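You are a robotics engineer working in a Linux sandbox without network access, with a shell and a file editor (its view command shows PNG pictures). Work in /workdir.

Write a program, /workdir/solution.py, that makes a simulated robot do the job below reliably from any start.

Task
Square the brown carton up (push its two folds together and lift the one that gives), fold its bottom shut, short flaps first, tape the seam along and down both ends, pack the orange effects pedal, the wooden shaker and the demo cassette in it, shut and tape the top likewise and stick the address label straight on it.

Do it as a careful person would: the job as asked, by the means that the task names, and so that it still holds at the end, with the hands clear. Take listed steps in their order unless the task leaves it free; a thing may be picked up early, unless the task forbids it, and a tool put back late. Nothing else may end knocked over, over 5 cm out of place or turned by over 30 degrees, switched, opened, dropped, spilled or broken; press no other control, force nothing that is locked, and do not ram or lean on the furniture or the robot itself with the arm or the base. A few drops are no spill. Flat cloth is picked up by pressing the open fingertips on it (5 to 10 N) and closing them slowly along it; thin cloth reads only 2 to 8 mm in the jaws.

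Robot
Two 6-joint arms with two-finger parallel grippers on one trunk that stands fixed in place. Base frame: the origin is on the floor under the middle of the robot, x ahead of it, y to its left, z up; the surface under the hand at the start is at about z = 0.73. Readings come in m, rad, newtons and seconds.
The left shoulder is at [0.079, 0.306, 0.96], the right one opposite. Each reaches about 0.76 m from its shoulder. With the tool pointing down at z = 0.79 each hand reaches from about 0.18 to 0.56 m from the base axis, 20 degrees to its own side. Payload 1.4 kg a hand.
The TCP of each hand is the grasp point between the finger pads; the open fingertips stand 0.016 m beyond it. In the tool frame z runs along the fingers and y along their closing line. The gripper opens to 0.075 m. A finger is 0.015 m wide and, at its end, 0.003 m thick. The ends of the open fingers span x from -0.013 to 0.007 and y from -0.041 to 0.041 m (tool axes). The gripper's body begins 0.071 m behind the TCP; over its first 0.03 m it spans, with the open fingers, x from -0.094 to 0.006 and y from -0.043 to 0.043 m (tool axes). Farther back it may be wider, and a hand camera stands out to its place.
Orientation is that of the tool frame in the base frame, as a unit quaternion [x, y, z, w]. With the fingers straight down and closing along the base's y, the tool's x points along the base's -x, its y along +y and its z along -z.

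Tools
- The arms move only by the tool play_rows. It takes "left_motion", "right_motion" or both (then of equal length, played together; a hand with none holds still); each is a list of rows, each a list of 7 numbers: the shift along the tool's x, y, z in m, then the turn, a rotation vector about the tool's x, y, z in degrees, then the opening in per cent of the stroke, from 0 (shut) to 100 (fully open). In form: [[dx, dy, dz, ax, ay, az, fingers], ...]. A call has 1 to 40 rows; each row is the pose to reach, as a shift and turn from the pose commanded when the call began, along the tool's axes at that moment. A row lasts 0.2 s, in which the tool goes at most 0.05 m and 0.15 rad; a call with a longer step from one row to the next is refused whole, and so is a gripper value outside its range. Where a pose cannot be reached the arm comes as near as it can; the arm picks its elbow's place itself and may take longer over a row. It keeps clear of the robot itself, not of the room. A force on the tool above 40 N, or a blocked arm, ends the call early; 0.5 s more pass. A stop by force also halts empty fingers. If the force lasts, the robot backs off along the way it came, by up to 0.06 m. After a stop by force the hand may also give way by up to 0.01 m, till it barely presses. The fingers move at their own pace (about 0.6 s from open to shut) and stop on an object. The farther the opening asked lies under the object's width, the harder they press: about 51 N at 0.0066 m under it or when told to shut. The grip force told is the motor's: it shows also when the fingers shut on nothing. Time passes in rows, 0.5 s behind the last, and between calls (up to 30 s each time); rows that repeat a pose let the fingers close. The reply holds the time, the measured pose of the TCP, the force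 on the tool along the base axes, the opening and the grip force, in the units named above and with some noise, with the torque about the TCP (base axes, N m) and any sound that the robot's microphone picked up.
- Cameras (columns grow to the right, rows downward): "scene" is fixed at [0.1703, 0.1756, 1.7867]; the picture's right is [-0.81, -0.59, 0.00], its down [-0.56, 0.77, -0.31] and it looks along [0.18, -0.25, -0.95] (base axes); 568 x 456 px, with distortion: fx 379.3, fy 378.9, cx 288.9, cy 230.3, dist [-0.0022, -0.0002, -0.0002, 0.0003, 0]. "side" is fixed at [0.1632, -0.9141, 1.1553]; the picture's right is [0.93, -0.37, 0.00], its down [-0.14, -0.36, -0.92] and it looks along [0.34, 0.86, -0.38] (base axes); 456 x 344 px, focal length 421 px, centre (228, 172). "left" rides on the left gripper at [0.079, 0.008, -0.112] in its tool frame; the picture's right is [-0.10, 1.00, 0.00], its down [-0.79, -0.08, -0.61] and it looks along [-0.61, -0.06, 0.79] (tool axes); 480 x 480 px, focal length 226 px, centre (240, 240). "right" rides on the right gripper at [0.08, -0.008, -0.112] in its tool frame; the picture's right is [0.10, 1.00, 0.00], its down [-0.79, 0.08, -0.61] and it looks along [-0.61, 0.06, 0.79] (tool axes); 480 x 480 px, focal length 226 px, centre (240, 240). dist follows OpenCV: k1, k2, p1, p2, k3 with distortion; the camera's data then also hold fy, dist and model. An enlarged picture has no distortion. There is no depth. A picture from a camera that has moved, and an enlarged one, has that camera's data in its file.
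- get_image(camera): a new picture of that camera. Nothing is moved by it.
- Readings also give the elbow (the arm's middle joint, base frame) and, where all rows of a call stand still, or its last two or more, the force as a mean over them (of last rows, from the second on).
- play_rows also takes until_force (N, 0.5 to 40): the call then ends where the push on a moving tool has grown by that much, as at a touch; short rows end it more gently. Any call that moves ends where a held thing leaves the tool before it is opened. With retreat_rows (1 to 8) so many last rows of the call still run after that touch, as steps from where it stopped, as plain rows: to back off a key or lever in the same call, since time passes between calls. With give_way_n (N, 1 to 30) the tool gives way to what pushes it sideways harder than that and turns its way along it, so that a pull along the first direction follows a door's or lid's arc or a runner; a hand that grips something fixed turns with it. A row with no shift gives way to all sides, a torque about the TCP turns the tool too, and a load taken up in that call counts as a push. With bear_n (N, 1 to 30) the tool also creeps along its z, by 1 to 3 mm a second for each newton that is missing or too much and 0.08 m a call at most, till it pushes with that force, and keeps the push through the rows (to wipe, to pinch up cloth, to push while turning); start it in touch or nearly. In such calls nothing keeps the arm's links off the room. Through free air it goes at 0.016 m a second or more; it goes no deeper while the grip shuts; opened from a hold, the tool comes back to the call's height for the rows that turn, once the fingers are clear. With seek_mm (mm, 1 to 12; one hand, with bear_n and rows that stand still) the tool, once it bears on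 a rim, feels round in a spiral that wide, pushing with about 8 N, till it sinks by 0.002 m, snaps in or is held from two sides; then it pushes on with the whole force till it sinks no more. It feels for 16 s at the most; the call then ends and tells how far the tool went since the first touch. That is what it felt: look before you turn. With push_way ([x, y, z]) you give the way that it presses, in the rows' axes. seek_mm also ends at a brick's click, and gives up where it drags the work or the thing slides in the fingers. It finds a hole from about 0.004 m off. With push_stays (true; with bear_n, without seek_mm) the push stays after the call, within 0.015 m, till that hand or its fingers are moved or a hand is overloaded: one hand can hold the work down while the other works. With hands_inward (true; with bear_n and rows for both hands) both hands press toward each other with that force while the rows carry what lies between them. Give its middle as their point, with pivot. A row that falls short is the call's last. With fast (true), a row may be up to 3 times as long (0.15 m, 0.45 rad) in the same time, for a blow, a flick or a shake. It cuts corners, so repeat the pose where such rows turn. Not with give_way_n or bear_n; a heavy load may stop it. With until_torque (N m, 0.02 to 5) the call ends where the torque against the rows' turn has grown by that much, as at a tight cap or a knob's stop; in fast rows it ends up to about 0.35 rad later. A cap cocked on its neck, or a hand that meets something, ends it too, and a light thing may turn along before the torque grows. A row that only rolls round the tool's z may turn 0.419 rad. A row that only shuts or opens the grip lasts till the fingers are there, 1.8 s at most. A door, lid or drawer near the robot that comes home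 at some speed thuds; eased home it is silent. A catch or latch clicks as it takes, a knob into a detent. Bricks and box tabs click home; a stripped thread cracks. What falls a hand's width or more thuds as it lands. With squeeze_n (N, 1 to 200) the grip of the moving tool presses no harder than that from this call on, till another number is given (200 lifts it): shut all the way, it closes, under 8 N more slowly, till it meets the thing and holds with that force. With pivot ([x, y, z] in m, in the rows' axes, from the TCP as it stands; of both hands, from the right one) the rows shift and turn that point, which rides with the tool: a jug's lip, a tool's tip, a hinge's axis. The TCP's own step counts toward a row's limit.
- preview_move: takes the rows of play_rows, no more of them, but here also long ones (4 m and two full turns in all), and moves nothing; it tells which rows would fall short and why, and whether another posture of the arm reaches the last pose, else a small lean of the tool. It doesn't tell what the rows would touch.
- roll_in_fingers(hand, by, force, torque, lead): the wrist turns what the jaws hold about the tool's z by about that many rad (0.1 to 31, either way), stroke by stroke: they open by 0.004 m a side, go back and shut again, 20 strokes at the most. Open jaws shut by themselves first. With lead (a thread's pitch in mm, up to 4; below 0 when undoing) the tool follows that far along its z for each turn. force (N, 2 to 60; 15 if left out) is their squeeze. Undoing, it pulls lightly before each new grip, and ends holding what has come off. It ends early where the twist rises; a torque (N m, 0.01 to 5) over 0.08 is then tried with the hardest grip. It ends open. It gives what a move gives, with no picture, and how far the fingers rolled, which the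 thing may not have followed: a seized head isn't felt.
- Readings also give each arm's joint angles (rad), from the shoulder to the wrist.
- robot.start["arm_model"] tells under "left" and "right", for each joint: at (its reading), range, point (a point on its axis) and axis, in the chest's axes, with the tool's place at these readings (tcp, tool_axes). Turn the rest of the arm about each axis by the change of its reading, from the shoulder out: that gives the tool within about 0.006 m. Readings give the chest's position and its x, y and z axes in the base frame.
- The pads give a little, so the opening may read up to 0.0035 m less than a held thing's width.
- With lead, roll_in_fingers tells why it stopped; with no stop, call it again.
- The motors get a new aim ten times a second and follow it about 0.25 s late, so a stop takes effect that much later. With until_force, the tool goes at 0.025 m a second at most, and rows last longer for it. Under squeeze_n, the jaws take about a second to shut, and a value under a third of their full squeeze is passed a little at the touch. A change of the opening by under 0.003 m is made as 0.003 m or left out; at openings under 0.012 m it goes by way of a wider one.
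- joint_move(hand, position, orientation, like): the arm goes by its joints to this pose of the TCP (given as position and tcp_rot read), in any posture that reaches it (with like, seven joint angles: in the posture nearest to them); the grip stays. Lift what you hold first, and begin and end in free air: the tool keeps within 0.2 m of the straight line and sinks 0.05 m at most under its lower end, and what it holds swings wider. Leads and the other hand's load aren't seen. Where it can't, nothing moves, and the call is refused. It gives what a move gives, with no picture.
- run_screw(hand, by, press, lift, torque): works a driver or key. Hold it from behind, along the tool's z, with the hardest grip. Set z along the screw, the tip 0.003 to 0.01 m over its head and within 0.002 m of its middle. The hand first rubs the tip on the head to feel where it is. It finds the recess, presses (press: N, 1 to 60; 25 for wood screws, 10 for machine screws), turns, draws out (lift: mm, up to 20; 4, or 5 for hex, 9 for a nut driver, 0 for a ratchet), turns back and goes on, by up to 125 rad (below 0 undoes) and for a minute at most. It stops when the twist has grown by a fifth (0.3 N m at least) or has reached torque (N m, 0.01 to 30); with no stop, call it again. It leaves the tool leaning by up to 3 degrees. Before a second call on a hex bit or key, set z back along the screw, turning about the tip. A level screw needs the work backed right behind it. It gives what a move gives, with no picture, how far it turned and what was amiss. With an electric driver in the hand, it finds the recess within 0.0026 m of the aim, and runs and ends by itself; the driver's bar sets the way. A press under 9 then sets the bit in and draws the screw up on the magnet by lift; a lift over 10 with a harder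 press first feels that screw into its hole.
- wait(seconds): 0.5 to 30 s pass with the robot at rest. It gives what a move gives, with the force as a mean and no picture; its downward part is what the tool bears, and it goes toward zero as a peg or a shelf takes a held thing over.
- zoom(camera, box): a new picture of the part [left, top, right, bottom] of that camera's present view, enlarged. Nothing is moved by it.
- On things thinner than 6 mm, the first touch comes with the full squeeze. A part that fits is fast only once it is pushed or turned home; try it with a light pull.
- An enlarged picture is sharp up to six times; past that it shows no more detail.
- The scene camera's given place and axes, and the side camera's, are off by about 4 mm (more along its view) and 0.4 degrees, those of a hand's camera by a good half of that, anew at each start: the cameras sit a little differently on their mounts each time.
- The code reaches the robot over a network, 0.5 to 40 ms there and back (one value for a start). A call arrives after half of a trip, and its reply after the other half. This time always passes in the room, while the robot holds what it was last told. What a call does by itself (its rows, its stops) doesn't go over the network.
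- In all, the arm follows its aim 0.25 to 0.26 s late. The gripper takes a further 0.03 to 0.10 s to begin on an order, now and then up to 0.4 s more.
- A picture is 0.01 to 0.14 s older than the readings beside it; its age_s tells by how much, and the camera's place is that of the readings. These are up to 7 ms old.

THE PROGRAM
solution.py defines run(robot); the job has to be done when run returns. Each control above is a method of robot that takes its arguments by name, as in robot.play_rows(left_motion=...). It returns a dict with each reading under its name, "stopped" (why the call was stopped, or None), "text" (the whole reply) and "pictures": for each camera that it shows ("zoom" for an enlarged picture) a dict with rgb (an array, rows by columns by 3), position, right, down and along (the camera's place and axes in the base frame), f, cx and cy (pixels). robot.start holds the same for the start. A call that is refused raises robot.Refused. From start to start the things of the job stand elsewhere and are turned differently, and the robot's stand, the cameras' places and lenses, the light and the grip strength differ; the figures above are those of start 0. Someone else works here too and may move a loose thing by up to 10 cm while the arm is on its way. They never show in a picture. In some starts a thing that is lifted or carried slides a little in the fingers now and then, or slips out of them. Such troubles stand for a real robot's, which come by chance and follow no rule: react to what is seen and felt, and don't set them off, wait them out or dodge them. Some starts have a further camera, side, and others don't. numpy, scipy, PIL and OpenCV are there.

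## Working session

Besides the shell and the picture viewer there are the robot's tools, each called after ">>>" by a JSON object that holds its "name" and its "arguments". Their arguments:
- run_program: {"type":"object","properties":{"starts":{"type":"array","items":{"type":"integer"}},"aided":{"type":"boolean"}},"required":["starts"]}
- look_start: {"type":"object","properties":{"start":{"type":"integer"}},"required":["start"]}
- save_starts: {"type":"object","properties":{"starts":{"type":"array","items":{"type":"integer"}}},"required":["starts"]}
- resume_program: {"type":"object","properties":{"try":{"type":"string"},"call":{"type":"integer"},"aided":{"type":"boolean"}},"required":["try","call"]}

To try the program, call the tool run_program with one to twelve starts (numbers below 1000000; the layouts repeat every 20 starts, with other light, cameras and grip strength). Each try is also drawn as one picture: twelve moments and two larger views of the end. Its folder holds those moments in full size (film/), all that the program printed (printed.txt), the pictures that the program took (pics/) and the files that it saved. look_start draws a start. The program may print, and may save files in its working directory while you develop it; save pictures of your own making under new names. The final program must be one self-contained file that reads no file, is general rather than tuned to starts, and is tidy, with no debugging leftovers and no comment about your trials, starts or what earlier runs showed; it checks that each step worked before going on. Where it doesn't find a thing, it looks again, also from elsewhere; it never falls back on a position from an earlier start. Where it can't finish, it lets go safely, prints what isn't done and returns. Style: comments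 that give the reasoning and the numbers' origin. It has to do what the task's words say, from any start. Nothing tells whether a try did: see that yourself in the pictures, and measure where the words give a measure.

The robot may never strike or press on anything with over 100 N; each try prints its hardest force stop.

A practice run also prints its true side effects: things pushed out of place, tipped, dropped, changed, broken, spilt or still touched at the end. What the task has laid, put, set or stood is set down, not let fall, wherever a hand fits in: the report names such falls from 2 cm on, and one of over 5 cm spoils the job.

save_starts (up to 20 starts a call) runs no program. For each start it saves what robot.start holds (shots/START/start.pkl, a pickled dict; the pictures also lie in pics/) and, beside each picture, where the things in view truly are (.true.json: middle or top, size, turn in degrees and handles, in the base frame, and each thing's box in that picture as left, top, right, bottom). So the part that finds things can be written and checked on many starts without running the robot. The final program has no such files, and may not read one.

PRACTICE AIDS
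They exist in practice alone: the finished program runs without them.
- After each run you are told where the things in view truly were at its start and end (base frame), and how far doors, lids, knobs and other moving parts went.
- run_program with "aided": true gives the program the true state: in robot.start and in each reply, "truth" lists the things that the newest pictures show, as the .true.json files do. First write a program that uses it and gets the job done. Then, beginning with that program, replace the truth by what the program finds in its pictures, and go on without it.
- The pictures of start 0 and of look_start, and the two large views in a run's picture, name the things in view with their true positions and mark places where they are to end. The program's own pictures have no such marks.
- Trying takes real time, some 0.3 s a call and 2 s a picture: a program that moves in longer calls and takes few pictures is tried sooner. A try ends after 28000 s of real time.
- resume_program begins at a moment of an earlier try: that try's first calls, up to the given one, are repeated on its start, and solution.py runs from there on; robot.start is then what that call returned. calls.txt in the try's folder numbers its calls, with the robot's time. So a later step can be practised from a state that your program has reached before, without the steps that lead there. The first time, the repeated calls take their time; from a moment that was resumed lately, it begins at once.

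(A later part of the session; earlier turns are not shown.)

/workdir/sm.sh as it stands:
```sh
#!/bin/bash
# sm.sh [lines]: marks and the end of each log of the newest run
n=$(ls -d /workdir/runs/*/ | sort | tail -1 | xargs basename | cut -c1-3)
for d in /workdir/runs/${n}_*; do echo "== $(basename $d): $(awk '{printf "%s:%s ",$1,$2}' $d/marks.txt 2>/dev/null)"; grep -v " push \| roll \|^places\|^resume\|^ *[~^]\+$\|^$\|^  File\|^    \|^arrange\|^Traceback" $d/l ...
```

>>> {"name": "run_program", "arguments": {"starts": [5,3,7,10,0], "aided": true}}

```text
start 5: the program ran to its end; ended at 592 s after 332 calls; force stops 0; side effects: none; picture: runs/092_start5/film.png
truly, at the start (base frame, m): brown carton middle [0.475, -0.085, 0.732], turned -90.0 degrees; orange effects pedal middle [0.336, 0.144, 0.749], turned 178.0 degrees; brown carton inside top [0.43, -0.085, 0.808], turned -90.0 degrees; wooden shaker middle [0.465, 0.149, 0.748], turned -112.0 degrees; demo cassette middle [0.665, -0.16, 0.765], turned -88.0 degrees; address label middle [0.6, 0.155, 0.805], turned -90.0 degrees; woofer middle [0.415, 0.465, 0.759], turned -90.0 degrees; brass thumb nut middle [0.395, 0.563, 0.737], turned -90.0 degrees; brown carton front bottom flap middle [0.386, -0.085, 0.732], turned to 0.0 degrees (shut 90.0, open 0.0); brown carton left bottom flap middle [0.39, -0.055, 0.738], turned to 0.0 degrees (shut 90.0, open 0.0); brown carton back bottom flap middle [0.386, -0.235, 0.741], turned to 0.0 degrees (shut 90.0, open 0.0); woofer ring middle [0.415, 0.345, 0.735], turned -90.0 degrees; brown carton right bottom flap middle [0.39, -0.265, 0.734], turned to -0.0 degrees (shut 90.0, open 0.0); brown carton left wall middle [0.475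, -0.055, 0.738], turned to 2.0 degrees (shut 90.0, open 0.0); brown carton back wall middle [0.475, -0.235, 0.741], turned to 178.0 degrees (shut 90.0, open 0.0); brown carton right wall middle [0.475, -0.265, 0.734], turned to 2.0 degrees (shut 90.0, open 0.0)
truly, at the end (base frame, m): brown carton middle [0.416, -0.209, 0.856], turned -50.0 degrees; orange effects pedal middle [0.336, 0.144, 0.749], turned 178.0 degrees; brown carton inside top [0.474, -0.159, 0.901], turned -50.0 degrees; wooden shaker middle [0.465, 0.149, 0.748], turned -112.0 degrees; demo cassette middle [0.665, -0.16, 0.765], turned -88.0 degrees; address label middle [0.6, 0.155, 0.805], turned -90.0 degrees; woofer ring middle [0.415, 0.345, 0.735], turned -90.0 degrees; woofer middle [0.415, 0.465, 0.759], turned -90.0 degrees; brown carton front bottom flap middle [0.445, -0.184, 0.907], turned to 90.2 degrees (shut 90.0, open 0.0); brown carton right bottom flap middle [0.521, -0.212, 0.903], turned to 90.0 degrees (shut 90.0, open 0.0); red tape gun middle [0.495, -0.45, 0.759], turned 47.0 degrees; brown carton front top flap middle [0.417, -0.208, 0.768], turned to 1.4 degrees (shut 90.0, open 0.0); grey baffle middle [0.59, 0.338, 0.741], turned 0.0 degrees; brown carton left bottom flap middle [0.43, -0.109, 0.9], turned to 94.7 degrees (shut 90.0, open 0.0); brown carton right wall middle [0.545, -0.242, 0.856], turned to 88.7 degrees (shut 90.0, open 0.0); brown carton left wall middle [0.406, -0.079, 0.856], turned to 88.7 degrees (shut 90.0, open 0.0)
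truly, parts that move: brown carton front bottom flap turns from 90 (shut) to 0 (open) degrees: 0 at the start, -1.5 to 90.4 on the way, 90.2 at the end; brown carton left bottom flap turns from 90 (shut) to 0 (open) degrees: 0 at the start, -0.4 to 170.5 on the way, 94.7 at the end; brown carton back bottom flap turns from 90 (shut) to 0 (open) degrees: 0 at the start, -4.5 to 90.3 on the way, 90.3 at the end; brown carton right bottom flap turns from 90 (shut) to 0 (open) degrees: -0 at the start, -0 to 137.4 on the way, 90 at the end; brown carton left wall turns from 90 (shut) to 0 (open) degrees: 2 at the start, 2 to 135 on the way, 88.7 at the end; brown carton back wall turns from 90 (shut) to 0 (open) degrees: 178 at the start, 45 to 178 on the way, 91.3 at the end; brown carton right wall turns from 90 (shut) to 0 (open) degrees: 2 at the start, 2 to 135 on the way, 88.7 at the end; brown carton left top flap turns from 90 (shut) to 0 (open) degrees: 0 at the start, 0 to 0 on the way, -0 at the end

start 3: the program ran to its end; ended at 888 s after 517 calls; force stops 0; side effects: none; picture: runs/092_start3/film.png
truly, at the start (base frame, m): orange effects pedal middle [0.465, 0.059, 0.749], turned 99.0 degrees; brown carton inside top [0.38, -0.185, 0.808], turned -90.0 degrees; wooden shaker middle [0.466, -0.027, 0.748], turned 109.0 degrees; demo cassette middle [0.61, -0.137, 0.765], turned -70.0 degrees; address label middle [0.582, 0.065, 0.805], turned -83.0 degrees; woofer middle [0.365, 0.365, 0.759], turned -90.0 degrees; brown carton back bottom flap middle [0.336, -0.335, 0.741], turned to 0.0 degrees (shut 90.0, open 0.0); brass thumb nut middle [0.345, 0.463, 0.737], turned -90.0 degrees; brown carton back wall middle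 [0.425, -0.335, 0.741], turned to 178.0 degrees (shut 90.0, open 0.0); brown carton right bottom flap middle [0.34, -0.365, 0.734], turned to -0.0 degrees (shut 90.0, open 0.0); brown carton right wall middle [0.425, -0.365, 0.734], turned to 2.0 degrees (shut 90.0, open 0.0); brass thumb nut middle [0.4, 0.463, 0.737], turned -90.0 degrees; brown carton front bottom flap middle [0.336, -0.185, 0.732], turned to 0.0 degrees (shut 90.0, open 0.0); brown carton left bottom flap middle [0.34, -0.155, 0.738], turned to 0.0 degrees (shut 90.0, open 0.0); brown carton back top flap middle [0.514, -0.335, 0.741], turned to 0.0 degrees (shut 90.0, open 0.0); brown carton left wall middle [0.425, -0.155, 0.738], turned to 2.0 degrees (shut 90.0, open 0.0)
truly, at the end (base frame, m): brown carton middle [0.388, -0.217, 0.856], turned -54.0 degrees; orange effects pedal middle [0.465, 0.057, 0.749], turned 76.0 degrees; brown carton inside top [0.45, -0.172, 0.901], turned -54.0 degrees; wooden shaker middle [0.364, 0.062, 0.748], turned 153.0 degrees; demo cassette middle [0.61, -0.137, 0.765], turned -70.0 degrees; address label middle [0.582, 0.065, 0.805], turned -83.0 degrees; woofer middle [0.365, 0.365, 0.759], turned -90.0 degrees; woofer ring middle [0.365, 0.245, 0.735], turned -90.0 degrees; brown carton front bottom flap middle [0.419, -0.194, 0.907], turned to 90.3 degrees (shut 90.0, open 0.0); brass thumb nut middle [0.345, 0.463, 0.737], turned -90.0 degrees; brown carton right bottom flap middle [0.492, -0.228, 0.903], turned to 90.0 degrees (shut 90.0, open 0.0); brass thumb nut middle [0.4, 0.463, 0.737], turned -90.0 degrees; brown carton right wall middle [0.514, -0.259, 0.856], turned to 89.0 degrees (shut 90.0, open 0.0); brown carton front top flap middle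 [0.388, -0.217, 0.768], turned to 0.1 degrees (shut 90.0, open 0.0); brown carton left bottom flap middle [0.41, -0.117, 0.901], turned to 93.9 degrees (shut 90.0, open 0.0); brown carton back bottom flap middle [0.483, -0.151, 0.907], turned to 90.3 degrees (shut 90.0, open 0.0)
truly, parts that move: brown carton back bottom flap turns from 90 (shut) to 0 (open) degrees: 0 at the start, -4.9 to 90.3 on the way, 90.3 at the end; brown carton back wall turns from 90 (shut) to 0 (open) degrees: 178 at the start, 45 to 178 on the way, 91 at the end; brown carton right bottom flap turns from 90 (shut) to 0 (open) degrees: -0 at the start, -0 to 135.2 on the way, 90 at the end; brown carton right wall turns from 90 (shut) to 0 (open) degrees: 2 at the start, 2 to 135 on the way, 89 at the end; brown carton front bottom flap turns from 90 (shut) to 0 (open) degrees: 0 at the start, -0.3 to 90.5 on the way, 90.3 at the end; brown carton left bottom flap turns from 90 (shut) to 0 (open) degrees: 0 at the start, 0 to 172 on the way, 93.9 at the end; brown carton back top flap turns from 90 (shut) to 0 (open) degrees: 0 at the start, -3.3 to 3.6 on the way, 1.4 at the end; brown carton left wall turns from 90 (shut) to 0 (open) degrees: 2 at the start, 2 to 135 on the way, 89 at the end

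start 7: the program ran to its end; ended at 827 s after 487 calls; force stops 0; side effects: pk gun is still touched; picture: runs/092_start7/film.png
truly, at the start (base frame, m): brown carton middle [0.393, -0.221, 0.732], turned -76.0 degrees; orange effects pedal middle [0.253, -0.033, 0.749], turned -16.0 degrees; brown carton inside top [0.35, -0.232, 0.808], turned -76.0 degrees; wooden shaker middle [0.369, 0.05, 0.748], turned 47.0 degrees; demo cassette middle [0.588, -0.193, 0.765], turned -73.0 degrees; address label middle [0.493, 0.063, 0.805], turned -69.0 degrees; brown carton left bottom flap middle [0.303, -0.213, 0.738], turned to 0.0 degrees (shut 90.0, open 0.0); brown carton front bottom flap middle [0.307, -0.243, 0.732], turned to 0.0 degrees (shut 90.0, open 0.0); brown carton left wall middle [0.385, -0.192, 0.738], turned to 2.0 degrees (shut 90.0, open 0.0); brown carton back bottom flap middle [0.344, -0.388, 0.741], turned to 0.0 degrees (shut 90.0, open 0.0); woofer ring middle [0.315, 0.245, 0.735], turned -90.0 degrees; brown carton back wall middle [0.43, -0.366, 0.741], turned to 178.0 degrees (shut 90.0, open 0.0); brown carton right bottom flap middle [0.355, -0.416, 0.734], turned to -0.0 degrees (shut 90.0, open 0.0); brown carton left top flap middle [0.467, -0.171, 0.738], turned to 0.0 degrees (shut 90.0, open 0.0); label feeder middle [0.517, 0.072, 0.767], turned -69.0 degrees; brown carton front top flap middle [0.479, -0.199, 0.732], turned to 0.0 degrees (shut 90.0, open 0.0)
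truly, at the end (base frame, m): brown carton middle [0.336, -0.143, 0.856], turned -63.0 degrees; orange effects pedal middle [0.246, -0.031, 0.749], turned -23.0 degrees; brown carton inside top [0.404, -0.108, 0.901], turned -63.0 degrees; wooden shaker middle [0.363, 0.064, 0.748], turned 48.0 degrees; demo cassette middle [0.588, -0.193, 0.765], turned -73.0 degrees; address label middle [0.493, 0.063, 0.805], turned -69.0 degrees; red tape gun middle [0.204, -0.428, 0.757], turned 87.0 degrees; woofer middle [0.315, 0.365, 0.759], turned -90.0 degrees; woofer ring middle [0.315, 0.245, 0.735], turned -90.0 degrees; plywood frame middle [0.49, 0.385, 0.742], turned 0.0 degrees; grey baffle middle [0.49, 0.238, 0.741], turned 0.0 degrees; brown carton left wall middle [0.355, -0.013, 0.856], turned to 89.6 degrees (shut 90.0, open 0.0); label feeder middle [0.517, 0.072, 0.767], turned -69.0 degrees; brown carton left bottom flap middle [0.373, -0.047, 0.901], turned to 93.5 degrees (shut 90.0, open 0.0); speaker back panel middle [0.47, 0.565, 0.788], turned -90.0 degrees; brown carton left top flap middle [0.355, -0.013, 0.772], turned to 0.3 degrees (shut 90.0, open 0.0)
truly, parts that move: brown carton left bottom flap turns from 90 (shut) to 0 (open) degrees: 0 at the start, 0 to 168.9 on the way, 93.5 at the end; brown carton front bottom flap turns from 90 (shut) to 0 (open) degrees: 0 at the start, 0 to 90.5 on the way, 90.2 at the end; brown carton left wall turns from 90 (shut) to 0 (open) degrees: 2 at the start, 2 to 135 on the way, 89.6 at the end; brown carton back bottom flap turns from 90 (shut) to 0 (open) degrees: 0 at the start, -3.4 to 90.3 on the way, 90.2 at the end; brown carton back wall turns from 90 (shut) to 0 (open) degrees: 178 at the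 start, 45 to 178 on the way, 90.4 at the end; brown carton right bottom flap turns from 90 (shut) to 0 (open) degrees: -0 at the start, -0 to 134.7 on the way, 89.9 at the end; brown carton left top flap turns from 90 (shut) to 0 (open) degrees: 0 at the start, 0 to 0.3 on the way, 0.3 at the end; brown carton front top flap turns from 90 (shut) to 0 (open) degrees: 0 at the start, -1.4 to 9.9 on the way, 1 at the end

start 10: the program ran to its end; ended at 1243 s after 770 calls; force stops 0; side effects: none; picture: runs/092_start10/film.png
truly, at the start (base frame, m): brown carton middle [0.398, -0.132, 0.732], turned -78.0 degrees; orange effects pedal middle [0.405, 0.043, 0.749], turned -101.0 degrees; brown carton inside top [0.355, -0.141, 0.808], turned -78.0 degrees; wooden shaker middle [0.478, 0.159, 0.748], turned 162.0 degrees; demo cassette middle [0.706, -0.099, 0.765], turned -105.0 degrees; address label middle [0.63, 0.071, 0.805], turned -78.0 degrees; brown carton left bottom flap middle [0.309, -0.119, 0.738], turned to 0.0 degrees (shut 90.0, open 0.0); brown carton front bottom flap middle [0.311, -0.15, 0.732], turned to 0.0 degrees (shut 90.0, open 0.0); brown carton back bottom flap middle [0.342, -0.296, 0.741], turned to 0.0 degrees (shut 90.0, open 0.0); brown carton left wall middle [0.392, -0.102, 0.738], turned to 2.0 degrees (shut 90.0, open 0.0); woofer ring middle [0.415, 0.295, 0.735], turned -90.0 degrees; brown carton back wall middle [0.429, -0.278, 0.741], turned to 178.0 degrees (shut 90.0, open 0.0); brown carton left top flap middle [0.475, -0.085, 0.738], turned to 0.0 degrees (shut 90.0, open 0.0); brown carton front top flap middle [0.485, -0.113, 0.732], turned to 0.0 degrees (shut 90.0, open 0.0); brown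 carton back top flap middle [0.516, -0.26, 0.741], turned to 0.0 degrees (shut 90.0, open 0.0); woofer middle [0.415, 0.415, 0.759], turned -90.0 degrees
truly, at the end (base frame, m): brown carton middle [0.497, -0.141, 0.782], turned -53.0 degrees; orange effects pedal middle [0.449, -0.234, 0.757], turned -52.0 degrees; brown carton inside top [0.436, -0.188, 0.738], turned -53.0 degrees; wooden shaker middle [0.417, -0.177, 0.754], turned 128.0 degrees; demo cassette middle [0.437, -0.2, 0.768], turned 37.0 degrees; address label middle [0.412, -0.204, 0.835], turned -144.0 degrees; woofer ring middle [0.415, 0.295, 0.735], turned -90.0 degrees; woofer middle [0.415, 0.415, 0.759], turned -90.0 degrees; brown carton back top flap middle [0.406, -0.213, 0.833], turned to 90.1 degrees (shut 90.0, open 0.0); brown carton back wall middle [0.376, -0.236, 0.782], turned to 90.6 degrees (shut 90.0, open 0.0); brass thumb nut middle [0.395, 0.513, 0.737], turned -90.0 degrees; brass thumb nut middle [0.45, 0.513, 0.737], turned -90.0 degrees; grey baffle middle [0.59, 0.288, 0.741], turned 0.0 degrees; brown carton right top flap middle [0.478, -0.243, 0.829], turned to 89.9 degrees (shut 90.0, open 0.0); plywood frame middle [0.59, 0.435, 0.742], turned 0.0 degrees; brown carton left top flap middle [0.395, -0.134, 0.826], turned to 94.4 degrees (shut 90.0, open 0.0)
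truly, parts that move: brown carton left bottom flap turns from 90 (shut) to 0 (open) degrees: 0 at the start, 0 to 170.9 on the way, 89.7 at the end; brown carton front bottom flap turns from 90 (shut) to 0 (open) degrees: 0 at the start, -0.3 to 90.4 on the way, 90 at the end; brown carton back bottom flap turns from 90 (shut) to 0 (open) degrees: 0 at the start, -3.9 to 90.3 on the way, 90 at the end; brown carton left wall turns from 90 (shut) to 0 (open) degrees: 2 at the start, 2 to 135 on the way, 89.4 at the end; brown carton back wall turns from 90 (shut) to 0 (open) degrees: 178 at the start, 45 to 178 on the way, 90.6 at the end; brown carton left top flap turns from 90 (shut) to 0 (open) degrees: 0 at the start, 0 to 169.7 on the way, 94.4 at the end; brown carton front top flap turns from 90 (shut) to 0 (open) degrees: 0 at the start, -1.1 to 90.3 on the way, 90.2 at the end; brown carton back top flap turns from 90 (shut) to 0 (open) degrees: 0 at the start, -3.9 to 90.5 on the way, 90.1 at the end

start 0: the program ran to its end; ended at 134 s after 80 calls; force stops 0; side effects: none; picture: runs/092_start0/film.png
truly, at the start (base frame, m): orange effects pedal middle [0.396, -0.019, 0.749], turned 48.0 degrees; brown carton inside top [0.394, -0.234, 0.808], turned -69.0 degrees; wooden shaker middle [0.445, 0.092, 0.748], turned -69.0 degrees; demo cassette middle [0.648, -0.266, 0.765], turned -70.0 degrees; address label middle [0.6, 0.052, 0.805], turned -88.0 degrees; woofer middle [0.365, 0.365, 0.759], turned -90.0 degrees; brass thumb nut middle [0.345, 0.463, 0.737], turned -90.0 degrees; brown carton left bottom flap middle [0.346, -0.22, 0.738], turned to 0.0 degrees (shut 90.0, open 0.0); brown carton front bottom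 flap middle [0.353, -0.25, 0.732], turned to 0.0 degrees (shut 90.0, open 0.0); brass thumb nut middle [0.4, 0.463, 0.737], turned -90.0 degrees; brown carton back bottom flap middle [0.405, -0.39, 0.741], turned to 0.0 degrees (shut 90.0, open 0.0); woofer ring middle [0.365, 0.245, 0.735], turned -90.0 degrees; brown carton left wall middle [0.425, -0.19, 0.738], turned to 2.0 degrees (shut 90.0, open 0.0); brown carton right bottom flap middle [0.42, -0.417, 0.734], turned to -0.0 degrees (shut 90.0, open 0.0); brown carton back wall middle [0.489, -0.359, 0.741], turned to 178.0 degrees (shut 90.0, open 0.0); plywood frame middle [0.54, 0.385, 0.742], turned 0.0 degrees
truly, at the end (base frame, m): orange effects pedal middle [0.396, -0.019, 0.749], turned 48.0 degrees; brown carton inside top [0.394, -0.234, 0.808], turned -69.0 degrees; wooden shaker middle [0.445, 0.092, 0.748], turned -69.0 degrees; demo cassette middle [0.648, -0.266, 0.765], turned -70.0 degrees; address label middle [0.6, 0.052, 0.805], turned -88.0 degrees; woofer middle [0.365, 0.365, 0.759], turned -90.0 degrees; woofer ring middle [0.365, 0.245, 0.735], turned -90.0 degrees; brown carton back bottom flap middle [0.405, -0.39, 0.741], turned to 0.0 degrees (shut 90.0, open 0.0); brown carton right bottom flap middle [0.42, -0.417, 0.734], turned to -0.0 degrees (shut 90.0, open 0.0); plywood frame middle [0.54, 0.385, 0.742], turned 0.0 degrees; grey baffle middle [0.54, 0.238, 0.741], turned 0.0 degrees; red tape gun middle [0.512, -0.526, 0.759], turned 8.0 degrees
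truly, parts that move: brown carton left bottom flap turns from 90 (shut) to 0 (open) degrees: 0 at the start, 0 to 0 on the way, 0 at the end; brown carton front bottom flap turns from 90 (shut) to 0 (open) degrees: 0 at the start, 0 to 0 on the way, 0 at the end; brown carton back bottom flap turns from 90 (shut) to 0 (open) degrees: 0 at the start, 0 to 0 on the way, 0 at the end; brown carton left wall turns from 90 (shut) to 0 (open) degrees: 2 at the start, 2 to 2 on the way, 2 at the end; brown carton right bottom flap turns from 90 (shut) to 0 (open) degrees: -0 at the start, -0 to -0 on the way, -0 at the end; brown carton back wall turns from 90 (shut) to 0 (open) degrees: 178 at the start, 178 to 178 on the way, 178 at the end; brown carton right wall turns from 90 (shut) to 0 (open) degrees: 2 at the start, 2 to 2 on the way, 2 at the end; brown carton left top flap turns from 90 (shut) to 0 (open) degrees: 0 at the start, 0 to 0 on the way, 0 at the end
```

```bash
cd /workdir && ./sm.sh 12 200
```

```text
== 092_start0: survey:66 
a_base.Failed: there is no room for the hands
[72 t=109] track 0.99 [  0.434  -0.219 -69.755] 88 [0. 0. 0. 0.] | true th=-819  [0.436, -0.219, 0.732] -69 0 
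[73 t=109] track 0.99 [  0.434  -0.219 -69.755] 88 [0. 0. 0. 0.] | true th=-819  [0.436, -0.219, 0.732] -69 0 
TROUBLE src/k_open.py", line 15, in square
a_base.Failed: there is no room for the hands
[78 t=125] track 0.99 [  0.434  -0.219 -69.819] 88 [0. 0. 0. 0.] | true th=-819  [0.436, -0.219, 0.732] -69 0 
[79 t=125] track 0.99 [  0.435  -0.219 -69.858] 88 [0. 0. 0. 0.] | true th=-819  [0.436, -0.219, 0.732] -69 0 
TROUBLE src/k_open.py", line 15, in square
a_base.Failed: there is no room for the hands
r/src/k_open.py", line 49, in spread
a_base.Failed: there is no room for the hands
[80 t=125] peek failed th=-819  
== 092_start10: survey:66 square:106 stand:117 close1:230 seal1:323 turn:347 pedal:366 shaker:403 cassette:536 close2:624 seal2:698 label:747 tidy:770 
[708 t=1141] peek label up th=89 fbf=90 lbf=90 btf=90 ftf=90 ltf=94 rtf=90 [0.497, -0.141, 0.782] -53 90
label white [ 0.     -0.8958 -0.9494]
[711 t=1146] track 0.99 [  0.435  -0.189 -52.86 ] 90 [90. 74. 90. 90.] | true th=89 bbf=90 btf=90 ftf=90 ltf=94 rtf=90 [0.497, -0.141, 0.782] -53 90 err [-1. -1.  1.] 0.1
[715 t=1153] peek label over th=89 bbf=90 fbf=90 lbf=90 btf=90 ftf=90 ltf=94 rtf=90 [0.497, -0.141, 0.782] -53 90
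[719 t=1164] peek label pinned [1.1 0.2 3.7] th=89 bbf=90 lbf=90 rbf=90 btf=90 ftf=90 ltf=94 rtf=90 [0.497, -0.142, 0.782] -53 90
[745 t=1208] track 0.99 [  0.435  -0.188 -52.959] 90 [90. 74. 90. 90.] | true th=89 btf=90 ftf=90 ltf=94 rtf=90 [0.497, -0.141, 0.782] -53 90 err [-1. -1.  1.] 0.0
labelled 1.0 [ -2.1 -29.3  -0.7]
MARK label call 747 t=1210 real 109
shift tape gun right 2.85 [  0.5724  -0.5323 -89.4601] [ 0.6456 -0.5127 -1.9532]
confirm tape gun 0.81 [ 4.5 -3.6  0.7]
[757 t=1223] taken tape gun right 0.0218 [ 0.5  -0.   -0.87]
MARK tidy call 770 t=1243 real 39
== 092_start3: survey:100 square:197 stand:208 close1:310 
tape [[7.6, 7.3, 7.4, 7.4], [-1.3, -1.2, -0.8, -0.6]]
tape [[0.3, 0.7, 1.1, 1.5], [0.3, 0.4, 0.2, -0.0]]
TROUBLE Traceback (most recent call last):
a_base.Failed: the tape does not cover the seam
[509 t=877] track 0.95 [  0.45   -0.173 -53.812] 89 [90. 33. 44. 90.] | true th=89 bbf=90 fbf=90 lbf=94 rbf=90 [0.388, -0.217, 0.856] -54 90 err [-1. -0.  1.] 0.2
TROUBLE , in attempt
a_base.Failed: the tape gun can't be moved
[515 t=886] track 0.93 [  0.45   -0.173 -53.868] 90 [90. 33. 44. 90.] | true th=89 bbf=90 fbf=90 lbf=94 rbf=90 [0.388, -0.217, 0.856] -54 90 err [ 0. -1.  1.] 0.1
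TROUBLE , in attempt
a_base.Failed: the tape gun can't be moved
a_base.Failed: the tape gun can't be moved
[517 t=887] peek failed th=89 bbf=90 fbf=90 lbf=94 rbf=90 [0.388, -0.217, 0.856] -54 90
== 092_start5: survey:66 square:105 stand:116 close1:227 seal1:318 
a_base.Failed: there is no room for the hands
[324 t=578] track 0.93 [  0.475  -0.161 -49.719] 90 [90. 74. 90. 90.] | true th=89 fbf=90 rbf=90 [0.416, -0.209, 0.856] -50 90 err [-0. -1.  1.] 0.3
tape [[8.2, 8.0, 8.0, 8.1, 8.2, 8.2, 8.2, 8.1, 8.2, 8.2, 8.2, 8.3, 8.1, 8.1, 8.2, 8.0, 8.2], [-1.4, -1.3, -1.6, -1.4, -1.6, -1.4, -1.2, -1.5, -1.2, -1.6, -1.4, -1.4, -1.6, -1.4, -1.6, -1.4, -1.4]]
TROUBLE Traceback (most recent call last):
a_base.Failed: there is no room for the hands
[330 t=588] track 0.93 [  0.475  -0.161 -49.756] 90 [90. 74. 90. 90.] | true th=89 fbf=90 lbf=95 rbf=90 [0.416, -0.209, 0.856] -50 90 err [-0. -1.  1.] 0.2
tape [[8.4, 8.2, 8.3, 8.1, 8.2, 8.2, 8.2, 8.1, 8.1, 8.2, 8.1, 8.1, 7.9, 8.2, 8.2, 8.0, 8.4], [-1.4, -1.2, -1.6, -1.4, -1.6, -1.4, -1.2, -1.5, -1.2, -1.6, -1.4, -1.4, -1.6, -1.5, -1.6, -1.4, -1.4]]
TROUBLE Traceback (most recent call last):
a_base.Failed: there is no room for the hands
61, in attempt
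a_base.Failed: there is no room for the hands
[332 t=588] peek failed th=89 fbf=90 lbf=95 rbf=90 [0.416, -0.209, 0.856] -50 90
== 092_start7: survey:65 square:122 stand:133 close1:225 
resync right 0.006 0.1
confirm tape gun 0.0 [309.6 -95.2 -86.9]
TROUBLE _tape.py", line 125, in tape
a_base.Failed: the tape gun is not to be seen
[406 t=699] track 0.93 [  0.405  -0.11  -62.207] 88 [71. 62. 54. 90.] | true th=90 fbf=90 lbf=94 [0.336, -0.143, 0.856] -63 90 err [-0. -1.  1.] 0.8
[407 t=699] track 0.92 [  0.404  -0.109 -62.361] 88 [72. 62. 53. 90.] | true th=90 fbf=90 lbf=94 [0.336, -0.143, 0.856] -63 90 err [-1.  1.  1.] 0.6
[408 t=699] track 0.92 [  0.405  -0.11  -62.331] 89 [72. 61. 53. 90.] | true th=90 fbf=90 lbf=94 [0.336, -0.143, 0.856] -63 90 err [ 0. -1.  1.] 0.7
confirm tape gun 0.0 [173.   23.9 -92.6]
TROUBLE _tape.py", line 125, in tape
a_base.Failed: the tape gun is not to be seen
a_base.Failed: the tape gun is not to be seen
[487 t=827] peek failed th=90 lbf=94 [0.336, -0.143, 0.856] -63 90
```

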